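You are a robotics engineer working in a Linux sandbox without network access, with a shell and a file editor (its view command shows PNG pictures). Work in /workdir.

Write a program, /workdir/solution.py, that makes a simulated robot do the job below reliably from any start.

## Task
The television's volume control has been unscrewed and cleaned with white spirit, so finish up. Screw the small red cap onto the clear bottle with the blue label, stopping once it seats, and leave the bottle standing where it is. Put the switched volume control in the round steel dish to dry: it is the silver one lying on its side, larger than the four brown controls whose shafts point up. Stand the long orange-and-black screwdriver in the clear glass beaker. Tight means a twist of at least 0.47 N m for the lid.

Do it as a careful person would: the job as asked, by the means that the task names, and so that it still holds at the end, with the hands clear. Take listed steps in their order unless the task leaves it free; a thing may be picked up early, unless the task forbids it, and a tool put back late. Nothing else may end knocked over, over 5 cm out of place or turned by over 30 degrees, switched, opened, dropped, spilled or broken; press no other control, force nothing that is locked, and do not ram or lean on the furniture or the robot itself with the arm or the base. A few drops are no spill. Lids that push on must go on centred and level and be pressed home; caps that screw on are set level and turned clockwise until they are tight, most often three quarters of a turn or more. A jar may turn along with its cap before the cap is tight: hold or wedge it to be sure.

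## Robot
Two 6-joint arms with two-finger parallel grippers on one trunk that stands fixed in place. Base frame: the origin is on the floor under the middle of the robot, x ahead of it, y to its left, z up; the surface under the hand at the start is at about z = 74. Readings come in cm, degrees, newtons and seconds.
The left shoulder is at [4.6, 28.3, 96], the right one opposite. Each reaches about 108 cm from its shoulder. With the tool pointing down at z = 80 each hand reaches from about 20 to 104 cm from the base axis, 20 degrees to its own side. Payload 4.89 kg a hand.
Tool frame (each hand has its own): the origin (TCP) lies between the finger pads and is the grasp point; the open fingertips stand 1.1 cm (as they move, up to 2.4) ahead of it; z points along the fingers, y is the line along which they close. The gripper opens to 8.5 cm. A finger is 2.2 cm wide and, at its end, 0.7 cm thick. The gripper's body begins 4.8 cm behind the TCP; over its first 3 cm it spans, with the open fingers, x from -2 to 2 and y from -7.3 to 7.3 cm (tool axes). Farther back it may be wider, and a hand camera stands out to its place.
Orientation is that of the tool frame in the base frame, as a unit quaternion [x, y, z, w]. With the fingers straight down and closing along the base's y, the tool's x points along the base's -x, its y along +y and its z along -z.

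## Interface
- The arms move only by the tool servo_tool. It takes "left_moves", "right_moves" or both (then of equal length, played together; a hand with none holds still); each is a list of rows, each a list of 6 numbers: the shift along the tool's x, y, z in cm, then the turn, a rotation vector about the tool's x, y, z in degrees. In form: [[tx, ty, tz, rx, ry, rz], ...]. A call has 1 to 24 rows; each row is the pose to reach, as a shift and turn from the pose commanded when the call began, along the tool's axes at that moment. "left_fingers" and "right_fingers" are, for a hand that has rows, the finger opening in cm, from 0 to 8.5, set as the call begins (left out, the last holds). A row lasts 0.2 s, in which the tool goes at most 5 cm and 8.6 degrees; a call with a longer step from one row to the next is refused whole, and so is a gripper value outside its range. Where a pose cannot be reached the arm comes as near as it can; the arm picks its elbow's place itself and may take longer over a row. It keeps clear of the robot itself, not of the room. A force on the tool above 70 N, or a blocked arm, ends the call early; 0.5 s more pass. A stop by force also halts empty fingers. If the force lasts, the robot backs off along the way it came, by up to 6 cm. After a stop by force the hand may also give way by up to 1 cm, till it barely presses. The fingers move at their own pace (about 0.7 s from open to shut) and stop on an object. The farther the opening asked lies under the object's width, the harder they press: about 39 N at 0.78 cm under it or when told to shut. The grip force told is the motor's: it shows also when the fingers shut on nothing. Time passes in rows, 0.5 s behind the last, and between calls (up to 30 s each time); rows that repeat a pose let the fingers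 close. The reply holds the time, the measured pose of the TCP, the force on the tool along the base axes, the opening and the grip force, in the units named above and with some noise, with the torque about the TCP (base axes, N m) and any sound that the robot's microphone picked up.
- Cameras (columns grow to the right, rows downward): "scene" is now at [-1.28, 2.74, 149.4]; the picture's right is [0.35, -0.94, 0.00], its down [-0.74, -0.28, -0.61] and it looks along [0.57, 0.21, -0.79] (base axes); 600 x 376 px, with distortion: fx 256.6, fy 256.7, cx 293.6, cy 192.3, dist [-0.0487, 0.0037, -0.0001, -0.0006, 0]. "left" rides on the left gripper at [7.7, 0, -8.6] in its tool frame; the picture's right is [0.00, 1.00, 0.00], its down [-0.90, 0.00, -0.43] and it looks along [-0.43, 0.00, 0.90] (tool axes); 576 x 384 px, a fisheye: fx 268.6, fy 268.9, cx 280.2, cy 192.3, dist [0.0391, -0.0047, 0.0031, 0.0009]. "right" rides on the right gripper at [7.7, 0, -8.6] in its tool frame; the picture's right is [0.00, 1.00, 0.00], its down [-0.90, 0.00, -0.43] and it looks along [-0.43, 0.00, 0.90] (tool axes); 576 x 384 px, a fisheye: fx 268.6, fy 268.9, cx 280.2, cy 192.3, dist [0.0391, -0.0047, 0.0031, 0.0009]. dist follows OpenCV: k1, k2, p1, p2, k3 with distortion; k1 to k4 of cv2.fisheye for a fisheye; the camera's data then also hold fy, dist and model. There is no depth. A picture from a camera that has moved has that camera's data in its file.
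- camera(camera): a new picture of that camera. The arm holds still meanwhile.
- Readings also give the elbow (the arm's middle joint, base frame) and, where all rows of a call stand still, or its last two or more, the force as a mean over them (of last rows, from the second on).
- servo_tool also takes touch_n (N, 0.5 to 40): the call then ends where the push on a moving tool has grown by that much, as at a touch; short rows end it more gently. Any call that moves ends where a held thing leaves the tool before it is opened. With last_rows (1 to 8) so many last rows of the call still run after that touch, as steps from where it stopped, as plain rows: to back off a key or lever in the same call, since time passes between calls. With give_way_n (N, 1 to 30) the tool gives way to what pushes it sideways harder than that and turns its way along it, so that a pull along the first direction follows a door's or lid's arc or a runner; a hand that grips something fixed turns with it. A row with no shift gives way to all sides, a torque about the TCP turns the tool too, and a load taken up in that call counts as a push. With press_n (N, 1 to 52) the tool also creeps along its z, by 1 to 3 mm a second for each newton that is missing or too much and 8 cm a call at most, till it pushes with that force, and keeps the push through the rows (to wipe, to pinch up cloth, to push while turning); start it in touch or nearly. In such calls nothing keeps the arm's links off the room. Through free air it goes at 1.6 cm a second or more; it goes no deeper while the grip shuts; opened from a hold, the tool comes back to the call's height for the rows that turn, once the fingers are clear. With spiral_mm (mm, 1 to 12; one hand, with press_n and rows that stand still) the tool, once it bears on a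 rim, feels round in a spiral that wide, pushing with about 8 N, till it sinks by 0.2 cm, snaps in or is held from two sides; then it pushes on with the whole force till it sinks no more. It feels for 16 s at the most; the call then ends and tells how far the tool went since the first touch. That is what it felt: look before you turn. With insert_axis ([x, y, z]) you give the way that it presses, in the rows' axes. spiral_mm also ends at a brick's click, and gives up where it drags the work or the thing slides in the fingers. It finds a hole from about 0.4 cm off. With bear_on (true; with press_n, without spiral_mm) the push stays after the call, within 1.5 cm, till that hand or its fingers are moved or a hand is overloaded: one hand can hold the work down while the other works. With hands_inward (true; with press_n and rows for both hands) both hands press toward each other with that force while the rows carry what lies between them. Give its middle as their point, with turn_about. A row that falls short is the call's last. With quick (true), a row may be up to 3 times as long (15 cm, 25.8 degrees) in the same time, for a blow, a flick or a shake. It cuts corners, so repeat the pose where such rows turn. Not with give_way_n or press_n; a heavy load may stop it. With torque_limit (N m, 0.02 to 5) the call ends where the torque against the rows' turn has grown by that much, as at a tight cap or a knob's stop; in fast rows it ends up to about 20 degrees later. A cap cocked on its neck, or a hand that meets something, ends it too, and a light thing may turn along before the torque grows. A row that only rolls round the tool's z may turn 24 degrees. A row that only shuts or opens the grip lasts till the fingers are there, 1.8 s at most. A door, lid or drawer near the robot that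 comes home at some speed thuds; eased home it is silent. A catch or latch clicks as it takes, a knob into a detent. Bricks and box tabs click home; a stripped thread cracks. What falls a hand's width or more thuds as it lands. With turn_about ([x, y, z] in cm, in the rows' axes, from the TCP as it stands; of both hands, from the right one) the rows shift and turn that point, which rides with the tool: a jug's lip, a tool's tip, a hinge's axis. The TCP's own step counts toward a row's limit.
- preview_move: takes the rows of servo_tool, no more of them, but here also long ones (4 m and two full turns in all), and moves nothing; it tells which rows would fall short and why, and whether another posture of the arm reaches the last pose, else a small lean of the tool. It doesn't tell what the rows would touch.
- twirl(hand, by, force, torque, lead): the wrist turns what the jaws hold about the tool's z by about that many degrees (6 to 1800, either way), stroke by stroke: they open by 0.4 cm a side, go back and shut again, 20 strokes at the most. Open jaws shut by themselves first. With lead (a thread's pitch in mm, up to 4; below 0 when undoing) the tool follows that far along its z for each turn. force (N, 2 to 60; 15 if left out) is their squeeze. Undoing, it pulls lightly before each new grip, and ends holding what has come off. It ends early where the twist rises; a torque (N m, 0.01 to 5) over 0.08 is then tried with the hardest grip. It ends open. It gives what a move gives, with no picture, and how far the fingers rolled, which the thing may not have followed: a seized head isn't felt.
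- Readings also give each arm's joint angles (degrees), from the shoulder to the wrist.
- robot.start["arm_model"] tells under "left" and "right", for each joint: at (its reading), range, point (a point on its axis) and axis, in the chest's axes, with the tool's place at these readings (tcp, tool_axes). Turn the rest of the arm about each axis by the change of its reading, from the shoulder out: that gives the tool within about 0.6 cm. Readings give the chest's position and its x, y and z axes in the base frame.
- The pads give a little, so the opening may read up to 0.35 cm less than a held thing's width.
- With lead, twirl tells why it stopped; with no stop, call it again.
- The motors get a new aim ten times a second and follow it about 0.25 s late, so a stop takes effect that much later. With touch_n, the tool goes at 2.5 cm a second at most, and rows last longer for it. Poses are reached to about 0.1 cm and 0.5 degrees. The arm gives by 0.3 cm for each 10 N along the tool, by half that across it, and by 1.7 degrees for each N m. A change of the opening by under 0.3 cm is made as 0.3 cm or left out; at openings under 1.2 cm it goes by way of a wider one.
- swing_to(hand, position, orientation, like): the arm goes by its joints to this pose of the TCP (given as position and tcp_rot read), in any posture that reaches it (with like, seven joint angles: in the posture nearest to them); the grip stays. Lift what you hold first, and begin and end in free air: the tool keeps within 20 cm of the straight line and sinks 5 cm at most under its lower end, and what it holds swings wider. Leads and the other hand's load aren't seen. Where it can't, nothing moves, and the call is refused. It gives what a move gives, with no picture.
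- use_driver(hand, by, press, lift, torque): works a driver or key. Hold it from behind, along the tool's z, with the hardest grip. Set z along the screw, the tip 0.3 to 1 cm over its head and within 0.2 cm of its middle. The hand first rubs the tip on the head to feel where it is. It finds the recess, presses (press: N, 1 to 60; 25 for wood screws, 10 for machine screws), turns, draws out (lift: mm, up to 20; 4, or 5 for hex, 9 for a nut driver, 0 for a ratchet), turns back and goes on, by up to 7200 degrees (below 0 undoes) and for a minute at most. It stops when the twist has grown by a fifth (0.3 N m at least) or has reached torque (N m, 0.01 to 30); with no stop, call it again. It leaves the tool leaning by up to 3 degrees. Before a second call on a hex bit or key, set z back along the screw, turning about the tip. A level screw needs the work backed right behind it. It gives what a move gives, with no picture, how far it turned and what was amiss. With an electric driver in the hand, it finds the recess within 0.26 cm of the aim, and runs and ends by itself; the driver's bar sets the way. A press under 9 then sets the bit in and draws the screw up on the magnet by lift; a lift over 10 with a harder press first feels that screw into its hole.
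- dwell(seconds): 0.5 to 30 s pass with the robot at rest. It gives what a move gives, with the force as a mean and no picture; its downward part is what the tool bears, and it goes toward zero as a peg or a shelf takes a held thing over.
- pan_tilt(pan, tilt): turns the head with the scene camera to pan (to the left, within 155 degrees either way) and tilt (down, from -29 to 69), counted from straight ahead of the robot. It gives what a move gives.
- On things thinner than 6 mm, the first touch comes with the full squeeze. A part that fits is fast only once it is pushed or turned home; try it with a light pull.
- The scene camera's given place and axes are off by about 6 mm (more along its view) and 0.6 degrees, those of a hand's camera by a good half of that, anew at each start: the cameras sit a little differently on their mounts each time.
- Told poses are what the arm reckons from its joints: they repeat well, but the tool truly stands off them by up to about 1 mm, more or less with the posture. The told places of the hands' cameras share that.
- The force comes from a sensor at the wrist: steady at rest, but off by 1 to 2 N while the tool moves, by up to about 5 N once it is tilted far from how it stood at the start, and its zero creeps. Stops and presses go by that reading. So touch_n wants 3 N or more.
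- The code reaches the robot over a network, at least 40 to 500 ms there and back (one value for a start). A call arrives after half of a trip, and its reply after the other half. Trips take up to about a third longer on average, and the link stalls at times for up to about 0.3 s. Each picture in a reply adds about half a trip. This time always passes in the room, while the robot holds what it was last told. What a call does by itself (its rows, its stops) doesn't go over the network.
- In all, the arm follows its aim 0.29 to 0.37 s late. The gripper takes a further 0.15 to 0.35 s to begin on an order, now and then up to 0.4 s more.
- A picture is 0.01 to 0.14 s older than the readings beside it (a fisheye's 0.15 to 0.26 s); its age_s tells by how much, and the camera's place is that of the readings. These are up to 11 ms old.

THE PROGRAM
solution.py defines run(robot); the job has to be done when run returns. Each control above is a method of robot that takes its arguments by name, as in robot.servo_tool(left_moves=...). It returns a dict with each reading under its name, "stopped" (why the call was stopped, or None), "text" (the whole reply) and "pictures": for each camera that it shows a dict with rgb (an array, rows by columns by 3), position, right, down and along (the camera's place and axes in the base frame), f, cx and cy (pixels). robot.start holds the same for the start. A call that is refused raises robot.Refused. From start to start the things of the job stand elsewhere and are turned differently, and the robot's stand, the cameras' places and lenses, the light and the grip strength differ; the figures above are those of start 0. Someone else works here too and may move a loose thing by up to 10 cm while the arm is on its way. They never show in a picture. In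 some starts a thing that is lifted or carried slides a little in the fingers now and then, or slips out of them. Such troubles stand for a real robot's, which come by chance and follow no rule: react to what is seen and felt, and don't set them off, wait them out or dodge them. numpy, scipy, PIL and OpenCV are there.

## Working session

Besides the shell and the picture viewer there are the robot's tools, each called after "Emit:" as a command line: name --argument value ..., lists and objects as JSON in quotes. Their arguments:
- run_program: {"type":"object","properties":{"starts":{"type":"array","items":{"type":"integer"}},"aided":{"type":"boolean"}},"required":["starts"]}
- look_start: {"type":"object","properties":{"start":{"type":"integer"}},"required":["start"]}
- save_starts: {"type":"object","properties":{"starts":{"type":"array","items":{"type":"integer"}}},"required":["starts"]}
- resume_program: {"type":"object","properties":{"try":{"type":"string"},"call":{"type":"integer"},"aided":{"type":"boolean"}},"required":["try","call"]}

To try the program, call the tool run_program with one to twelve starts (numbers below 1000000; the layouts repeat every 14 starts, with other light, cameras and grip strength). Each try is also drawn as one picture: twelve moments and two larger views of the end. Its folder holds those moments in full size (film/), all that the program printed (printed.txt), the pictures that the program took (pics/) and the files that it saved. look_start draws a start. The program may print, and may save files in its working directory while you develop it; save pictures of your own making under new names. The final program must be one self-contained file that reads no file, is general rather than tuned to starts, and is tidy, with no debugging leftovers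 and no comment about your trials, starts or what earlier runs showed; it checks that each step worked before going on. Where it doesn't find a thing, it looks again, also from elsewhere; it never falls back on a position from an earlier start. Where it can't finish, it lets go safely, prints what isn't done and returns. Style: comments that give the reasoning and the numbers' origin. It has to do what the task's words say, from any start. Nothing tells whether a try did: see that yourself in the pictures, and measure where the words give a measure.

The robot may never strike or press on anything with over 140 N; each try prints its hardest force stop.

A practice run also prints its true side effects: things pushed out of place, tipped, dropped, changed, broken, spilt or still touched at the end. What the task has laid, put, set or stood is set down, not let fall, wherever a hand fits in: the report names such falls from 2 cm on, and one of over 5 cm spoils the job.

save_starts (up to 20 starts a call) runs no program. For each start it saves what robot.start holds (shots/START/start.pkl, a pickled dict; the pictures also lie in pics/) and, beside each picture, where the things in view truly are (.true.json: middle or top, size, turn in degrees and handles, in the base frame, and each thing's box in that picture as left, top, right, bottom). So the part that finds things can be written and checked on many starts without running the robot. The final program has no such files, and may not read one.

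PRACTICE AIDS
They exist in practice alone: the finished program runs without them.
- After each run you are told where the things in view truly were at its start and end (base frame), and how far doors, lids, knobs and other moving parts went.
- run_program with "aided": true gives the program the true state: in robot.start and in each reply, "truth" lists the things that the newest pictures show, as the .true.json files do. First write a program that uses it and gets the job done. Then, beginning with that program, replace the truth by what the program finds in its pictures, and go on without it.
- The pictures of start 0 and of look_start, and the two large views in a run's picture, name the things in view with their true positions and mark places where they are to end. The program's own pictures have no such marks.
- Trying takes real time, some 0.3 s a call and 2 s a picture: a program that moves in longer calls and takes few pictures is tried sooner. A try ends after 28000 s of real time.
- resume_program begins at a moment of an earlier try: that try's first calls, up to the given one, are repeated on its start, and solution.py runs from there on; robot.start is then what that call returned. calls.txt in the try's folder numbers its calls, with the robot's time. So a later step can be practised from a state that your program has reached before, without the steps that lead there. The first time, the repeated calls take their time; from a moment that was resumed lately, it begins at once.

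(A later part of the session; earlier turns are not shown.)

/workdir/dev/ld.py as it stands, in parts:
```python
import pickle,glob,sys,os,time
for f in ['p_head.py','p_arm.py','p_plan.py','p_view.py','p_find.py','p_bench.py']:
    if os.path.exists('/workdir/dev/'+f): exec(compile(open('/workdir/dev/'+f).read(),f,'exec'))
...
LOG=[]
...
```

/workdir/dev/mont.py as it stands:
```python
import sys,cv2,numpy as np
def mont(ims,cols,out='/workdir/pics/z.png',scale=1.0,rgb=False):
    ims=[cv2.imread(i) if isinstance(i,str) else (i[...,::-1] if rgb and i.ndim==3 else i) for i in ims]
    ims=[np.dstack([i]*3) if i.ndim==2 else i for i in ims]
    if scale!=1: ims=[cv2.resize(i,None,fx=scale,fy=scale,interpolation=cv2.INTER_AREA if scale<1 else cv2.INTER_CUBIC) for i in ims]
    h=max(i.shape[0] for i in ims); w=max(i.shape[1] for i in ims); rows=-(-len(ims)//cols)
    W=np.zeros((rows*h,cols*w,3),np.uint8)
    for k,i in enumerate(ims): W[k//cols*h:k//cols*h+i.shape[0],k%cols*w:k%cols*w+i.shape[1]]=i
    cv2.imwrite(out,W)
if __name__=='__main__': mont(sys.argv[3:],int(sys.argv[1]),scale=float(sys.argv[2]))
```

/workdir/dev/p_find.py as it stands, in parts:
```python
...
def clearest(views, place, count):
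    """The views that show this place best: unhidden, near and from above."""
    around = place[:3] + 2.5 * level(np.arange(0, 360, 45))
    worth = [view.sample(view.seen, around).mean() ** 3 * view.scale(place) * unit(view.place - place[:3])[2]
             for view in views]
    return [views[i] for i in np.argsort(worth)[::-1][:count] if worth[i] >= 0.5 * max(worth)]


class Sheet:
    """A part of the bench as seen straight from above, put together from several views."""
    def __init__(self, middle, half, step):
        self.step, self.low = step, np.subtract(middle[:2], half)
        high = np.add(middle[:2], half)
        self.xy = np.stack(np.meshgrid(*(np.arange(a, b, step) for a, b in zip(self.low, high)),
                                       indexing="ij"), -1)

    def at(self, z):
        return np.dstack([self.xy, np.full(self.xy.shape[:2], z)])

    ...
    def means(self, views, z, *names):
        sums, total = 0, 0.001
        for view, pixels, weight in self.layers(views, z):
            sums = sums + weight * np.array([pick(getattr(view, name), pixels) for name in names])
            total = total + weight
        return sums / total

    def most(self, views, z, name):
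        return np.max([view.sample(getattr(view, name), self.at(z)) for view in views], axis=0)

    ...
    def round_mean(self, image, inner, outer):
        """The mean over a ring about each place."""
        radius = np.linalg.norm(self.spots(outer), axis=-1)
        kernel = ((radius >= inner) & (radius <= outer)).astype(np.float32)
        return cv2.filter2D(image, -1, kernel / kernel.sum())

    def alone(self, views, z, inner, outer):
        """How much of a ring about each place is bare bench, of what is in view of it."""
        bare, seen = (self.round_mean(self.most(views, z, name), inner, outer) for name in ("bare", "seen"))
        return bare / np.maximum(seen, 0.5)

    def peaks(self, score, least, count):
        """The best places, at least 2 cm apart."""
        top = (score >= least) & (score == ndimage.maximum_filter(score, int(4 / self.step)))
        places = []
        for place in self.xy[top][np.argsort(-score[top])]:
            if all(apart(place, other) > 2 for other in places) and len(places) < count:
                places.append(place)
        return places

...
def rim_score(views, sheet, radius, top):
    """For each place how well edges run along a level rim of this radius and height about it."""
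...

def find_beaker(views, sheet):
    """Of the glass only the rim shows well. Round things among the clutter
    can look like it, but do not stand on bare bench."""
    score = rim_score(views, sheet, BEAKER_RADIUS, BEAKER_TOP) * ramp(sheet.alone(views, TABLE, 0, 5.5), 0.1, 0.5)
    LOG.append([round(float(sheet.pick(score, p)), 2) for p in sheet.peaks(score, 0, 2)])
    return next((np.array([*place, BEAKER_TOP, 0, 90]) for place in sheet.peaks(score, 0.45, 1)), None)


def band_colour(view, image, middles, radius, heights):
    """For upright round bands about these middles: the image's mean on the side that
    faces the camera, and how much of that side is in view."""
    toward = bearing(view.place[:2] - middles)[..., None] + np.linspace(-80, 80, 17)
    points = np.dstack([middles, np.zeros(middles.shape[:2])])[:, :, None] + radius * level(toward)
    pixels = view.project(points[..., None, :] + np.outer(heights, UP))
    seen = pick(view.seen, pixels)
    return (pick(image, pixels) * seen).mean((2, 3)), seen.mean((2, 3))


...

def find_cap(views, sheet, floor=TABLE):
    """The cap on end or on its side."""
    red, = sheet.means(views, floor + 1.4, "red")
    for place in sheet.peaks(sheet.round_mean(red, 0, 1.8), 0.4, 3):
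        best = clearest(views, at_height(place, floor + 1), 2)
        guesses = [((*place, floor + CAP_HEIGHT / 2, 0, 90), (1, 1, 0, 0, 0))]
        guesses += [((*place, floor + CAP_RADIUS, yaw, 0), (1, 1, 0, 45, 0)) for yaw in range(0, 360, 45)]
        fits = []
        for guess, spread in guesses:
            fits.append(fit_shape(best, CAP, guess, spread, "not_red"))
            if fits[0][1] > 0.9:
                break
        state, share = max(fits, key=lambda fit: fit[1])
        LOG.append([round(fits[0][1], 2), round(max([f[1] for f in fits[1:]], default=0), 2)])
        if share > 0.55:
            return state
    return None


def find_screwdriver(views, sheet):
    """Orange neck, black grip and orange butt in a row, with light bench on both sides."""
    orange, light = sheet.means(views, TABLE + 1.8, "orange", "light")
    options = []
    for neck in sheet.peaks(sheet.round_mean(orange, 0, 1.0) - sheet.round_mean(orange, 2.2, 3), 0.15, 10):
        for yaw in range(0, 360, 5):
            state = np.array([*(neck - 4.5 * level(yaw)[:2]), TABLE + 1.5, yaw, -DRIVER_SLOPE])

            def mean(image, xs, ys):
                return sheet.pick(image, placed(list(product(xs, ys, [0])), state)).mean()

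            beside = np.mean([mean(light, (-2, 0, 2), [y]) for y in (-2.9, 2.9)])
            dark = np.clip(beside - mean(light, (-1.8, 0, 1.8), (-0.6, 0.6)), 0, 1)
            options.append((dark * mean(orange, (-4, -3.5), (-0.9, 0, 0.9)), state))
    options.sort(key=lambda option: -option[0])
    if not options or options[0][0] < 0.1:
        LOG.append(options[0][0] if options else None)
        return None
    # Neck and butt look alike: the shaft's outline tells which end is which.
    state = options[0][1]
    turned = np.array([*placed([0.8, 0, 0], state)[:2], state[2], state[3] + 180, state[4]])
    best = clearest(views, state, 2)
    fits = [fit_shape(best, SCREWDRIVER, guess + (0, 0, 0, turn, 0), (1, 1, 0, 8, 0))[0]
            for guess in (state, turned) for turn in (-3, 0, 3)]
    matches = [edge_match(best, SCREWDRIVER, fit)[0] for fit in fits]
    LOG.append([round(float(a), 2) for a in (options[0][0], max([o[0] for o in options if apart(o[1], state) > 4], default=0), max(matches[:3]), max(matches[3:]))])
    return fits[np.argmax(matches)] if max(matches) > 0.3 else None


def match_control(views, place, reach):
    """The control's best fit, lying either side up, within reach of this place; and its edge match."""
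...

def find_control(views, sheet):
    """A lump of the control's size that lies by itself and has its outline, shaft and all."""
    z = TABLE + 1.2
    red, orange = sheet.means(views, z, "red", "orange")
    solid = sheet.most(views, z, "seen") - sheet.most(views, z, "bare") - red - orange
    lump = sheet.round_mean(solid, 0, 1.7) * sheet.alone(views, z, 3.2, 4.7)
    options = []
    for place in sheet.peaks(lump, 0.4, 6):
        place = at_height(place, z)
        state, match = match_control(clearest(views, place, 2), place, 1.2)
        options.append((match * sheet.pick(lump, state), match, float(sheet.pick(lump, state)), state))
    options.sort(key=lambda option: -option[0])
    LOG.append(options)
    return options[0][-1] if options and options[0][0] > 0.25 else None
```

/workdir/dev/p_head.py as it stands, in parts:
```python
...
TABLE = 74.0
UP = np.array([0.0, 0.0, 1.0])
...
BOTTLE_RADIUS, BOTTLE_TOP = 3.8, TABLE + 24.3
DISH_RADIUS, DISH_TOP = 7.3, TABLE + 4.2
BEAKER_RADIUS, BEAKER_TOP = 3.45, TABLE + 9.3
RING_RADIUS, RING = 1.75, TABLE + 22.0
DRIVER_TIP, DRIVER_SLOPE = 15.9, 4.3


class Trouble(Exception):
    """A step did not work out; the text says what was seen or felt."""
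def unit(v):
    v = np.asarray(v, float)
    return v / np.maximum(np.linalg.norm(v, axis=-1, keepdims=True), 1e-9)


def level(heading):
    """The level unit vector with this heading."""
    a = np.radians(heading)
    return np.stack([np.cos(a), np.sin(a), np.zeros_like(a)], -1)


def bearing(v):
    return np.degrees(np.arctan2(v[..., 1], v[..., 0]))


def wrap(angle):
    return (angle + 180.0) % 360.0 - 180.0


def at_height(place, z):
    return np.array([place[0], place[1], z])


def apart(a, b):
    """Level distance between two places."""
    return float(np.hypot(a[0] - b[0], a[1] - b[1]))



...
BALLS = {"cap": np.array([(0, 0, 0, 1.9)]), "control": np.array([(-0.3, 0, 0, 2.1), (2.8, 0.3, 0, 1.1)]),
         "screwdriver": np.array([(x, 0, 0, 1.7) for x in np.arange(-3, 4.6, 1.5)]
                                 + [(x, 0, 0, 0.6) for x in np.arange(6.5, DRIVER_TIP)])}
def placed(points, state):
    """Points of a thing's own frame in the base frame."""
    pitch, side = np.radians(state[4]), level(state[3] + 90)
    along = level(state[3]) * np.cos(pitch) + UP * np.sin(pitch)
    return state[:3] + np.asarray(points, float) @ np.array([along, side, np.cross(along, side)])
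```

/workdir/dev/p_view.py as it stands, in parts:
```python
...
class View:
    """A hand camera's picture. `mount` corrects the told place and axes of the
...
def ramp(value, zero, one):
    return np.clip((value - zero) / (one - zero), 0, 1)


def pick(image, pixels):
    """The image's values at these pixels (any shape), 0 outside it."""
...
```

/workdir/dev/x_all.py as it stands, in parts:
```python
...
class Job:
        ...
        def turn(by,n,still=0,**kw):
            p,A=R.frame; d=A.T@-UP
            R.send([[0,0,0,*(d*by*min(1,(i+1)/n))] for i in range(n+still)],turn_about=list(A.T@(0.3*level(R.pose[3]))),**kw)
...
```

```bash
cd /workdir/dev
python - <<'E'
s=open('p_find.py').read()
a=s.index('def find_beaker'); b=s.index('def band_colour')
s=s[:a]+'''def find_beaker(views, sheet):
    """Of the glass only the rim shows well; it scores over 0.55."""
    score = rim_score(views, sheet, BEAKER_RADIUS, BEAKER_TOP)
    if len(views) > 1:
        # From afar, round things among the clutter score as much, but they are dark inside.
        score *= ramp(sheet.round_mean(sheet.means(views, BEAKER_TOP, "light")[0], 0, 3), 0.4, 0.85)
    LOG.append([round(float(sheet.pick(score, p)), 2) for p in sheet.peaks(score, 0, 2)])
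    return next((np.array([*place, BEAKER_TOP, 0, 90]) for place in sheet.peaks(score, 0.47, 1)), None)


'''+s[b:]
s=s.replace("if max(matches) > 0.3 else None","if max(matches) > 0.5 else None")
a=s.index('def find_control')
s=s[:a]+'''def rank_controls(views, sheet):
    """Lumps of the control's size, as (worth, match, state), the likeliest first: the control
    has its outline, shaft and all, and lies by itself, while the brown ones stand in a bunch."""
    z = TABLE + 1.2
    red, orange = sheet.means(views, z, "red", "orange")
    solid = sheet.most(views, z, "seen") - sheet.most(views, z, "bare") - red - orange
    lump = sheet.round_mean(solid, 0, 1.7) * sheet.alone(views, z, 3.2, 4.7)
    options = []
    for place in sheet.peaks(lump, 0.4, 6):
        place = at_height(place, z)
        state, match = match_control(clearest(views, place, 2), place, 1.2)
        options.append((match * sheet.pick(lump, state) ** 3, match, state))
    options.sort(key=lambda option: -option[0])
    LOG.append([(round(float(o[0]), 2), round(float(o[1]), 2)) for o in options[:2]])
    return options


def find_control(views, sheet):
    """For a sheet that leaves out the clutter and the other things."""
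    return next((state for worth, match, state in rank_controls(views, sheet)
                 if worth > 0.06 and match > 0.25), None)


FINDERS = {"bottle": find_bottle, "dish": find_dish, "beaker": find_beaker, "cap": find_cap,
           "screwdriver": find_screwdriver, "control": find_control}
'''
s=s.replace('''                                       indexing="ij"), -1)

    def at(''','''                                       indexing="ij"), -1)
        self.allowed = np.ones(self.xy.shape[:2], bool)

    def at(''')
s=s.replace('''        """The best places, at least 2 cm apart."""
        top = (score >= least) & (score''','''        """The best allowed places, at least 2 cm apart."""
        top = self.allowed & (score >= least) & (score''')
s=s.replace("def find_cap(views, sheet, floor=TABLE):","def find_cap(views, sheet, floor=TABLE):")
open('p_find.py','w').write(s)

s=open('p_head.py').read()
s=s.replace("RING_RADIUS, RING = 1.75, TABLE + 22.0","RING_RADIUS, RING = 1.75, TABLE + 22.0\nCAP_SEAT = TABLE + 22.5\nDISH_FLOOR, BEAKER_FLOOR = TABLE + 1.4, TABLE + 0.3\nHOVER = 10.5")
open('p_head.py','w').write(s)
E
cat > p_arm.py <<'E'


# ---------------------------------------------------------------- the arms
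# A pose is [x, y, z, heading, lean]. The fingers always close along a level
# line; they point down at lean 0 and swing up toward the heading as it grows.

def pose_at(place, heading, lean):
    return np.array([*place, heading, lean], float)


def tool_axes(pose):
    """The tool's x, y and z as columns, for one pose or an array of them."""
    pose = np.asarray(pose, float)
    ahead, side = level(pose[..., 3]), level(pose[..., 3] + 90)
    lean = np.radians(pose[..., 4])[..., None]
    z = ahead * np.sin(lean) - UP * np.cos(lean)
    return np.stack([np.cross(side, z), side, z], -1)


def shifted(pose, by):
    return pose + np.array([*by, 0.0, 0.0])


def raised(pose, by):
    return shifted(pose, by * UP)


def backed(pose, distance):
    """The pose drawn back along its fingers."""
    return shifted(pose, -distance * tool_axes(pose)[:, 2])


def swung(pose, about, angle):
    """The pose turned anticlockwise about the upright line through a place."""
    arm = Rotation.from_rotvec(angle * UP, degrees=True).apply(pose[:3] - about[:3])
    return pose_at(about[:3] + arm, pose[3] + angle, pose[4])


def between(waypoints, step, turn=7.0):
    """The waypoints joined by straight rows, without the first pose."""
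    rows = []
    for a, b in zip(waypoints[:-1], waypoints[1:]):
        d = b - a
        n = int(np.ceil(max(np.linalg.norm(d[:3]) / step, np.hypot(*d[3:]) / turn, 1)))
        rows += [a + d * (i + 1) / n for i in range(n)]
    return np.array(rows)


def fingertip(gap):
    """How far the tips stand ahead of the TCP: 1.1 cm open, 2.4 cm shut."""
    return np.interp(gap, [0, 2, 3.5, 5, 6.5, 7.5, 8.5], [2.4, 2.4, 2.3, 2.1, 1.8, 1.5, 1.1])


def hand_balls(gap):
    """Balls [x, y, z, radius] in the tool frame that cover the hand and its camera."""
    tip, y = fingertip(gap), gap / 2
    balls = [(0, 0, -7, 2.6), (0, 0, -12, 4.2), (0, 0, -16, 4.2), (0, 0, -20, 4.2),
             (0, 0, -24, 4.6), (0, 0, -27.5, 4.4), (8.2, 0, -9.6, 2.1), (5.3, 0, -11, 1.6),
             (-4.6, 0, -9.9, 2.4)]
    for s in (1, -1):
        balls += [(x, s * (y + 0.4), tip - z, 0.55) for x in (-0.65, 0.65) for z in (0.5, 1.7, 2.9)]
        balls += [(0, s * (y + 1.4), tip - 4.8, 1.7), (0, s * (4.4 + 0.15 * gap), tip - 8.7, 2.0),
                  (0, s * 3.0, -7.5, 2.2)]
    return np.array(balls, float)


class Held:
    """A thing in the fingers: its state at one pose of the hand, from which the others follow."""

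    def __init__(self, name, state, pose):
        self.name, self.state, self.pose, self.source = name, state, pose, pose

    @property
    def aligned(self):
        """1 if the thing's x points along the hand's heading, -1 if against it."""
        return np.cos(np.radians(self.state[3] - self.pose[3]))

    def local(self, points):
        """Points of the thing's own frame in the tool frame."""
        return (placed(points, self.state) - self.pose[:3]) @ tool_axes(self.pose)

    @property
    def balls(self):
        return np.column_stack([self.local(BALLS[self.name][:, :3]), BALLS[self.name][:, 3]])

    def state_at(self, pose):
        heading, lean = (pose - self.pose)[3:]
        middle = pose[:3] + tool_axes(pose) @ self.local([0, 0, 0])
        return np.array([*middle, self.state[3] + heading, self.state[4] + self.aligned * lean])

    def pose_for(self, x, place, heading, pitch):
        """The hand's pose that gives the thing this pitch and puts the point x of its axis at that place."""
        pose = pose_at(place[:3], heading, self.pose[4] + np.sign(self.aligned) * (pitch - self.state[4]))
        return shifted(pose, -tool_axes(pose) @ self.local([x, 0, 0]))


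class Arm:
    """One arm: where it is, what it can reach, and its moves."""

    def __init__(self, job, side):
        self.job, self.side = job, side
        self.held = self.mount = self.way_out = None
        start = job.robot.start
        model = start["arm_model"][side]
        chest = np.array(start["chest axes"])
        self.base, _, _, elbow, wrist, on_link, _ = model["point"] @ chest + start["chest position"]
        across, along = model["axis"][1] @ chest, model["tool_axes"][2] @ chest
        tcp = model["tcp"] @ chest + start["chest position"]
        self.hand = (tcp - on_link) @ along
        centre = tcp - self.hand * along

        def flat(v):
            return np.linalg.norm(v - across * (v @ across))

        self.upper, self.fore = flat(elbow - self.base), flat(wrist - elbow)
        self.link, self.offset = flat(centre - wrist), (centre - self.base) @ across
        self.home = pose_at((45, np.sign(self.base[1]) * 32, TABLE + 38), 0, 0)

    @property
    def other(self):
        return self.job.left if self is self.job.right else self.job.right

    def read(self, name):
        return np.array(self.job.reading[f"{self.side}_{name}"], float)

    @property
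    def gap(self):
        return float(self.read("finger_gap"))

    @property
    def load(self):
        return self.held.balls if self.held else np.zeros((0, 4))

    @property
    def frame(self):
        return self.read("position"), Rotation.from_quat(self.read("tcp_rot")).as_matrix()

    @property
    def pose(self):
        place, axes = self.frame
        heading = bearing(axes[:, 1]) - 90
        lean = np.degrees(np.arctan2(axes[:, 2] @ level(heading), -axes[2, 2]))
        return self.unwound(pose_at(place, heading, lean))

    def facing(self, place):
        """The heading of the arm's plane when its wrist is over this place."""
        d = np.asarray(place)[..., :2] - self.base[:2]
        reach = np.maximum(np.linalg.norm(d, axis=-1), 20)
        return bearing(d) - np.degrees(np.arcsin(self.offset / reach))

    def unwound(self, pose):
        """The same pose with the heading that the last joint reaches without a full turn."""
        middle = self.facing(pose[:3] - self.hand * tool_axes(pose)[:, 2])
        return pose_at(pose[:3], middle + wrap(pose[3] - middle), pose[4])

    def solve(self, poses, gap, load):
        """Closed-form posture (elbow up) for each pose: whether it is comfortably
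        within reach, and balls that cover load, hand, wrist and forearm."""
        poses = np.atleast_2d(poses)
        axes = tool_axes(poses)
        x, z = axes[..., 0], axes[..., 2]
        centre = poses[:, :3] - self.hand * z
        plane = self.facing(centre)
        ahead, across = level(plane), level(plane + 90)
        link = unit(np.cross(z, across))
        wrist = centre - self.link * link - self.offset * across
        out, up = ((wrist - self.base) * ahead).sum(1), wrist[:, 2] - self.base[2]
        span = np.hypot(out, up)
        cos_bend = (span ** 2 - self.upper ** 2 - self.fore ** 2) / (2 * self.upper * self.fore)
        bend = np.arccos(np.clip(cos_bend, -1, 1))
        rise = np.arctan2(up, out) + np.arctan2(self.fore * np.sin(bend),
                                                self.upper + self.fore * np.cos(bend))
        elbow = self.base + self.upper * (ahead * np.cos(rise)[:, None] + UP * np.sin(rise)[:, None])
        roll = np.degrees(np.arccos(np.clip(-(x * link).sum(1), -1, 1)))
        # Stay off the stretched and the folded elbow, the wrist's singularity
        # and the last joint's stop at 175 degrees.
        good = ((bend > np.radians(12)) & (bend < np.radians(150)) & (roll < 168)
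                & (np.abs((z * across).sum(1)) < 0.9))
        local = np.vstack([hand_balls(gap), load])
        links = ([(centre - t * self.link * link, 4.6) for t in (0.5, 1.0, 1.15)]
                 + [(wrist + t * self.offset * across, 4.8) for t in (0.5, 0.0, -0.2)]
                 + [(wrist + t * (elbow - wrist), 5.0) for t in np.linspace(0.15, 1, 6)])
        places = np.concatenate([poses[:, None, :3] + np.einsum("nij,kj->nki", axes, local[:, :3]),
                                 np.stack([place for place, _ in links], 1)], 1)
        return good, places, np.append(local[:, 3], [radius for _, radius in links])

    def send(self, rows, fingers=None, **options):
        """One servo call; the rows are relative to the tool."""
        if fingers is not None:
            options[f"{self.side}_fingers"] = float(np.clip(fingers, 0, 8.5))
        options[f"{self.side}_moves"] = np.round(rows, 3).tolist()
        self.job.reading = self.job.robot.servo_tool(**options)
        return self.job.reading["stopped"]

    def follow(self, poses, **options):
        """Goes through the poses. Tells whether a touch or twist that was asked for ended
        the move; any other stop, and a thing lost from the fingers, is a trouble."""
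        for first in range(0, len(poses), 24):
            part = np.array(poses[first:first + 24])
            place, axes = self.frame
            turns = Rotation.from_matrix(axes.T @ tool_axes(part)).as_rotvec(degrees=True)
            stopped = self.send(np.hstack([(part[:, :3] - place) @ axes, turns]), **options)
            if self.held and self.gap < 1.5:
                raise Trouble(f"the {self.held.name} slipped out of the fingers")
            if stopped and "asked" in stopped:
                return True
            if stopped:
                raise Trouble(f"the {self.side} arm stopped: {stopped}")
        return False

    def line(self, goal, step=1.5, **options):
        return self.follow(between([self.pose, self.unwound(goal)], step), **options)

    def align(self, goal):
        """A straight move, corrected till the hand is within half a millimetre."""
        for _ in range(3):
            self.line(goal)
            if np.linalg.norm(self.pose[:3] - goal[:3]) < 0.05:
                break

    def enter(self, goal, step=1.0, touch_n=6):
        """Goes in among the things, feeling its way, and notes the way back. Tells whether it touched."""
        self.way_out = self.pose if self.way_out is None else self.way_out
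        return self.line(goal, step, touch_n=touch_n)

    def leave(self):
        if self.way_out is not None:
            goal, self.way_out = self.way_out, None
            self.line(goal)

    def fingers(self, gap):
        self.send(np.zeros((4, 6)), fingers=gap)

    def picture(self):
        # A picture is up to 0.26 s older than its readings, so the hand rests first.
        self.job.reading = self.job.robot.dwell(seconds=0.5)
        picture = self.job.robot.camera(camera=self.side)["pictures"][self.side]
        return View(picture, self.frame, self.gap, np.zeros(6) if self.mount is None else self.mount)
E
cat > p_plan.py <<'E'


# ---------------------------------------------------------------- keeping clear

def posts_of(name, state):
    """Upright cylinders [x, y, radius, top] that cover one of the job's things."""
    x, y = state[:2]
    if name == "bottle":
        return [(x, y, BOTTLE_RADIUS, TABLE + 17), (x, y, 2.9, TABLE + 20), (x, y, 1.9, BOTTLE_TOP + 0.6)]
    if name == "dish":
        return [(*(state[:2] + DISH_RADIUS * level(a)[:2]), 0.7, DISH_TOP) for a in range(0, 360, 12)]
    if name == "beaker":
        return [(x, y, BEAKER_RADIUS + 0.5, BEAKER_TOP + 0.2)]
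    return [(x, y, radius, z + 0.8 * radius)
            for (x, y, z), radius in zip(placed(BALLS[name][:, :3], state), BALLS[name][:, 3])]


def covered(points, places, margin):
    """Which points lie within the margin of where these things stand."""
    inside = np.zeros(points.shape[:-1], bool)
    for name, state in places.items():
        for x, y, radius, _ in [(*state[:2], DISH_RADIUS + 1, 0)] if name == "dish" else posts_of(name, state):
            inside |= np.linalg.norm(points[..., :2] - (x, y), axis=-1) < radius + margin
    return inside


class Bench:
    """The bench's edges, the walls beside it and the heights of the clutter on it."""

    def __init__(self, views):
        self.sheet = sheet = Sheet((85, -5), (50, 70), 0.5)
        # The edges are where the light top meets the dark floor.
        light, = sheet.means(views, TABLE, "light")
        xs, ys = sheet.xy[:, 0, 0], sheet.xy[0, :, 1]
        rise = ndimage.gaussian_filter1d(light[:, np.abs(ys) < 30].mean(1), 1.5, order=1)
        self.front = xs[np.argmax(rise * (xs < 70))]
        rise = ndimage.gaussian_filter1d(np.median(light[np.abs(xs - self.front - 15) < 14], axis=0), 1.5, order=1)
        self.left = ys[(rise < -0.06) & (ys > 20)].max(initial=35)
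        # A spot is empty at some height if any picture shows bare bench through it.
        levels = np.arange(0, 14.1, 0.5)
        empty = np.array([sheet.most(views, TABLE + z, "bare") > 0.5 for z in levels])
        self.height = np.where(empty.any(0), levels[empty.argmax(0)], levels[-1]) * self.holds(sheet.xy, 1.5)
        self.free = None

    def holds(self, points, margin=0.0):
        return (points[..., 0] > self.front + margin) & (points[..., 1] < self.left - margin)

    def leave_out(self, places):
        """Takes the job's things out of the clutter: they may be moved, and are tracked one by one."""
        taken = (self.height > 0) & ~covered(self.sheet.xy, places, 1.0)
        # Small parts lie flat: nothing is taken to be higher than it is wide.
        width = ndimage.maximum_filter(ndimage.distance_transform_edt(taken), 5)
        self.height = np.minimum(self.height, width) * taken
        self.free = ndimage.distance_transform_edt(np.arange(0, 22, 0.5) >= self.height[..., None], 0.5)

    def distance(self, points):
        """From each point to the nearest clutter or wall."""
        index = np.moveaxis((points - (*self.sheet.low, TABLE)) / 0.5, -1, 0)
        x, y, z = np.moveaxis(points, -1, 0)
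        clutter = ndimage.map_coordinates(self.free, index, order=1, mode="nearest") + np.maximum(z - TABLE - 22, 0)
        # The bench stands in a niche: the wall on its left begins 21 cm behind
        # its front edge, 6 cm beside it, and the back wall is 77 cm behind that edge.
        side = np.hypot(np.maximum(self.front + 21 - x, 0), np.maximum(self.left + 6 - y, 0))
        return np.minimum(clutter, np.minimum(side, self.front + 77 - x))


class Room:
    """What one arm has to keep clear of: bench, clutter, the things (but those `without`)
    and the other arm, as it stands or at each of `other_poses`."""

    def __init__(self, arm, without=(), gap=None, load=None, other_poses=None):
        job, other = arm.job, arm.other
        self.arm, self.bench = arm, job.bench
        self.gap, self.load = arm.gap if gap is None else gap, arm.load if load is None else load
        self.posts = np.reshape([post for name, state in job.places.items() if name not in without
                                 for post in posts_of(name, state)], (-1, 4))
        _, balls, radii = other.solve(other.pose if other_poses is None else other_poses, other.gap, other.load)
        self.other, self.other_radii = balls.reshape(-1, 3), np.tile(radii, len(balls))

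    def clearance(self, poses):
        """The least free distance at each pose; minus infinity if it is out of reach."""
        good, balls, radii = self.arm.solve(poses, self.gap, self.load)
        free = np.full(len(good), -np.inf)
        if not good.any():
            return free
        balls = balls[good]
        # The fingers, the smallest balls, come down to the bench on purpose.
        off = np.where(radii > 0.55, balls[..., 2] - TABLE, np.inf)
        if len(self.posts):
            out = np.linalg.norm(balls[..., None, :2] - self.posts[:, :2], axis=-1) - self.posts[:, 2]
            over = balls[..., None, 2] - self.posts[:, 3]
            away = np.hypot(np.maximum(out, 0), np.maximum(over, 0)) + np.minimum(np.maximum(out, over), 0)
            off = np.minimum(off, away.min(2))
        if self.bench:
            off = np.minimum(off, self.bench.distance(balls))
        away = cdist(balls.reshape(-1, 3), self.other) - self.other_radii
        free[good] = (np.minimum(off, away.min(1).reshape(off.shape)) - radii).min(1)
        return free

    def along(self, waypoints):
        """The least clearance on straight lines through the waypoints."""
        waypoints = [self.arm.unwound(pose) for pose in waypoints]
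        return self.clearance(np.vstack([waypoints[:1], between(waypoints, 1.5, 5.0)])).min()

    def route(self, start, goal):
        """A short way with plenty of room, by at most two raised waypoints; None if there is none."""
        def around(pose):
            inward = unit(at_height(self.arm.base - pose[:3], 0))
            options = [shifted(pose, up * UP + back * inward) for up in (0, 7, 14, 22, 30)
                       for back in (0, 10, 22) if pose[2] + up < max(TABLE + 42, pose[2] + 8)]
            return [self.arm.unwound(p) for p in options]

        def cost(a, b):
            rows = between([a, b], 2.5, 6.0)
            free = self.clearance(rows)
            if free.min() < floor:
                return np.inf
            # Close shaves cost extra, since a loose thing may have been shifted meanwhile,
            # and so does carrying a thing where it would fall to the floor.
            extra = 0.4 * np.mean(np.maximum(7 - free, 0) ** 2)
            if self.arm.held:
                extra += 10 * np.mean(~self.bench.holds(rows, 8))
            return (np.linalg.norm(b[:3] - a[:3]) + 0.1 * np.hypot(*(b - a)[3:])) * (1 + extra)

        here = self.clearance(start)[0]
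        floor = min(1.5, self.clearance(goal)[0] - 0.2, here - 0.2 if here > -np.inf else 0.0)
        if floor == -np.inf:
            return None
        firsts = [(cost(start, a), a) for a in around(start) + [self.arm.home]]
        lasts = [(cost(b, goal), b) for b in around(goal)]
        best, way = np.inf, None
        for ends, a, b in sorted(((ca + cb, a, b) for ca, a in firsts for cb, b in lasts),
                                 key=lambda option: option[0]):
            if ends + np.linalg.norm(b[:3] - a[:3]) < best:
                total = ends + cost(a, b)
                if total < best:
                    best, way = total, [start, a, b, goal]
        return way


def choose(options, clearance, what):
    """The best of the (drawback, plan) options: the one with the most clearance, counted
    up to 2.5 cm, less its drawback. The balls and the clutter map are a little oversize."""
    best, chosen = -np.inf, None
    for drawback, plan in sorted(options, key=lambda option: option[0]):
        if 2.5 - drawback <= best:
            break
        free = clearance(plan)
        if free > -0.3 and min(free, 2.5) + 3 * min(free - 0.5, 0) - drawback > best:
            best, chosen = min(free, 2.5) + 3 * min(free - 0.5, 0) - drawback, plan
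    LOG.append((what, round(float(best), 2)))
    if chosen is None:
        raise Trouble(f"there is no room to {what}")
    return chosen
E
rm p_bench.py; sed -i "s/\['p_head.py'.*\]:/['p_head.py','p_arm.py','p_view.py','p_find.py','p_plan.py','p_job.py']:/" ld.py; head -3 ld.py; grep -h "grip \|touch\|held" ../runs/007_start*/printed.txt | cut -c1-190 | head -40
```

```text
import pickle,glob,sys,os,time
for f in ['p_head.py','p_arm.py','p_view.py','p_find.py','p_plan.py','p_job.py']:
    if os.path.exists('/workdir/dev/'+f): exec(compile(open('/workdir/dev/'+f).read(),f,'exec'))
grip 34.6 |  | right [69.8  4.8 76.8 26.9 25.2] [ 0.5 -0.5 -0.6] [0.04 0.04 0.08] 3.44 38.6 []
held 52.0 |  | left [ 86.9 -11.7  86.6 -54.9  65.1] [-1.2 -1.4  2.5] [0.25 0.1  0.11] 7.24 7.9 []
touch 56.9 | stopped in row 15 (right hand): the force on the tool changed by as much as was asked; the | right [ 87.  -12.4  99.6  46.2  25. ] [ 1.3 -0.5 -0.1] [-0.01 -0.01  0.09] 3.44 38.4
[70 0.02 99.46]opened 99.47 99.04 99.04 regrip 73.1 |  | right [ 87.  -12.4  99.   46.   24.8] [1.5 0.8 0.5] [-0.15  0.22  0.05] 3.44 38.9 []
[139 0.02 98.97]opened 98.97 98.52 98.52 regrip 87.5 |  | right [ 87.  -12.4  98.5  46.2  25.1] [ 0.2 -0.2  0.6] [0.06 0.   0.04] 3.4 39.1 []
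[209 0.04 98.44]opened 98.45 98.0 98.02 regrip 101.4 |  | right [ 87.  -12.4  98.   46.3  25.1] [0.1 0.1 0.1] [0.05 0.06 0.05] 3.4 38.5 []
grip 142.3 |  | left [79.6  9.1 76.5 50.8  0.3] [0.1 0.1 0.5] [0.01 0.02 0.02] 0.0 27.4 []
touch 151.9 | stopped in row 10 (left hand): the force on the tool changed by as much as was asked; the  | left [62.7 25.  77.8 59.9 -0.1] [ 0.1 -0.2  0.9] [-0.01  0.01  0.02] 0.0 27.7 []
grip 177.3 |  | right [ 58.6 -16.8  76.8 -83.8 -30. ] [0.7 0.4 1.8] [-0.15  0.11  0.08] 3.35 39.0 []
STOP 181.4 | stopped in row 6 (right hand): the held thing left the tool; the commanded pose is now the | right [ 61.3 -16.2  93.  -67.4 -18.6] [ 0.2 -0.3  0.2] [ 0.05  0.02 -0.01] 0.0 28.9 
touch 191.6 |  | right [ 75.3 -13.   89.9  20.   43.6] [ 0.2 -1.8  0.1] [0.12 0.1  0.22] 0.0 28.3 []
grip 35.4 |  | right [69.8 -0.1 76.8 23.2 25.4] [-1.1 -0.6  2.6] [ 0.04 -0.03 -0.02] 3.44 40.8 []
held 53.8 |  | left [ 88.1 -15.4  86.5 -44.9  64.7] [ 0.5 -0.9  0.9] [ 0.09  0.24 -0.11] 7.16 8.3 []
touch 59.0 | stopped in row 15 (right hand): the force on the tool changed by as much as was asked; the | right [ 88.3 -16.   99.4  43.6  24.6] [-0.7  0.   3.2] [-0.1   0.02 -0.04] 3.44 41.1
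[70 0.17 99.36]opened 99.34 99.09 99.12 regrip 75.6 |  | right [ 88.3 -15.9  99.2  43.7  24.4] [ 0.2 -2.   2.6] [-0.03 -0.18 -0.06] 3.4 41.3 []
(77 0.01 99.17)(84 0.03 99.16)(91 0.03 99.16)(98 0.03 99.15)(105 0.10 99.12)(112 0.09 99.12)(119 0.11 99.13)(126 0.14 99.12)(133 0.13 99.13)(140 0.18 99.12)opened 99.12 98.79 98.83 regrip 10
(147 0.08 98.85)(154 0.05 98.85)(161 0.09 98.84)(168 0.14 98.84)(175 0.09 98.83)(182 0.12 98.83)(189 0.13 98.83)(196 0.18 98.82)(203 0.16 98.80)(210 0.21 98.80)opened 98.79 98.47 98.49 regri
grip 175.5 |  | left [ 97.9   0.8  76.8 -17.7  30.1] [ 0.6 -2.3  1.2] [0.27 0.17 0.09] 0.0 24.3 []
touch 186.7 | stopped in row 10 (left hand): the force on the tool changed by as much as was asked; the  | left [ 59.   27.3  78.  -14.9  30.2] [ 0.6 -3.   1.8] [0.34 0.17 0.11] 0.0 24.3 []
grip 210.9 |  | right [ 74.2 -18.5  76.7  -3.2  -9.8] [1.4 0.2 0.2] [-0.05  0.18  0.04] 3.36 40.5 []
touch 225.9 | stopped in row 11 (right hand): the force on the tool changed by as much as was asked; the | right [ 65.5 -32.1  90.5  -0.1  63.9] [-4.2 -2.9  4. ] [0.24 0.03 0.31] 3.23 36.3 [
grip 37.6 |  | right [69.7  4.9 76.7 26.5 45.2] [2.9 1.4 1.1] [-0.19  0.4   0.03] 3.43 37.7 []
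held 56.1 |  | left [ 94.7  -1.5  86.5 -45.2  65.4] [4.1 2.5 2. ] [-0.02  0.43 -0.58] 7.19 5.2 []
touch 61.4 | stopped in row 15 (right hand): the force on the tool changed by as much as was asked; the | right [95.  -2.2 99.5 51.3 45.1] [2.3 0.2 0.7] [-0.14  0.47  0.19] 3.43 37.1 []
[70 -0.30 99.36]opened 99.36 99.04 99.02 regrip 77.8 |  | right [95.1 -2.1 99.  51.2 44.9] [ 4.1 -0.8  0.7] [-0.09  0.35  0.23] 3.4 38.3 []
[139 -0.37 98.96]opened 98.97 98.73 98.7 regrip 92.0 |  | right [95.  -2.1 98.7 51.  44.6] [ 3.9 -0.6  1. ] [-0.11  0.27  0.16] 3.4 38.2 []
[209 -0.28 98.63]opened 98.64 98.37 98.36 regrip 106.1 |  | right [95.  -2.1 98.4 51.  44.8] [ 4.4 -1.3  1.2] [-0.13  0.27  0.15] 3.43 38.0 []
grip 150.1 |  | left [ 84.6  -0.6  76.8 -65.   19.9] [1.4 1.  0.6] [-0.11  0.21 -0.11] 3.8 37.2 []
touch 159.2 | stopped in row 1 (left hand): the force on the tool changed by as much as was asked; the c | left [ 58.4  28.4  80.4 -60.   20.1] [-2.5  0.9 14.2] [ 0.01  0.33 -0.11] 0.0 27.9 
grip 187.6 |  | right [  52.7  -19.4   76.8 -132.8  -29.8] [ 1.  -0.2  0.3] [-0.02  0.18  0.07] 3.37 37.1 []
touch 205.6 | stopped in row 11 (right hand): the force on the tool changed by as much as was asked; the | right [ 73.6 -34.4  90.9   0.3  43.5] [1.8 1.7 1. ] [-0.17  0.25 -0.13] 3.23 37.4 [
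grip 37.5 |  | right [64.7  4.8 76.8 28.3 25. ] [ 0.2 -0.3  0.9] [0.04 0.02 0.  ] 3.44 38.2 []
lift 39.6 | stopped in row 5 (right hand): the held thing left the tool; the commanded pose is now the | right [64.7  4.8 81.5 28.3 24.7] [-0.1 -0.1  0.8] [ 0.02 -0.01 -0.03] 0.0 29.2 []
held 55.8 |  | left [ 80.8  -9.2  86.6 -45.   64.9] [-0.2 -1.8  0.6] [0.18 0.19 0.01] 7.28 14.0 []
touch 60.9 | stopped in row 12 (right hand): the force on the tool changed by as much as was asked; the | right [ 81.   -9.9 100.3  48.9  25.2] [-0.4 -1.2  1.4] [ 0.06 -0.03 -0.03] 0.0 29.1 
[70 -0.05 100.14]opened 100.13 99.93 99.93 regrip 81.0 |  | right [ 81.1 -10.   99.9  48.8  25. ] [-0.2 -0.3  1.8] [-0.03  0.    0.14] 2.76 38.5 []
[72 -0.38 99.93](79 0.31 99.91)(85 -0.01 99.87)(92 0.37 99.84)(97 0.34 99.77)(103 0.22 99.75)(110 0.05 99.75)(117 0.36 99.73)(122 0.45 99.70)(126 0.45 99.69)(130 0.37 99.68)(135 0.27 99.67)(
(149 0.21 99.38)(156 0.10 99.36)(163 0.10 99.33)(170 0.38 99.28)(175 0.29 99.27)(181 0.15 99.24)(188 0.00 99.20)(195 0.33 99.23)(201 0.06 99.19)(208 -0.08 99.19)opened 99.19 99.15 99.16 regr
(215 0.01 99.15)(222 -0.01 99.15)(229 0.10 99.17)(236 -0.01 99.17)(243 0.04 99.17)(250 -0.03 99.14)(257 0.03 99.16)(264 -0.02 99.15)(271 -0.02 99.14)(278 -0.03 99.15)opened 99.15 98.73 98.75
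(285 0.08 98.75)(292 0.16 98.73)(299 0.37 98.71)(305 0.37 98.71)(310 0.18 98.72)(317 0.45 98.71)(320 0.48 98.70)(323 0.42 98.70)(328 0.38 98.71)(333 0.23 98.71)(340 -0.05 98.70)(347 0.11 98.
```

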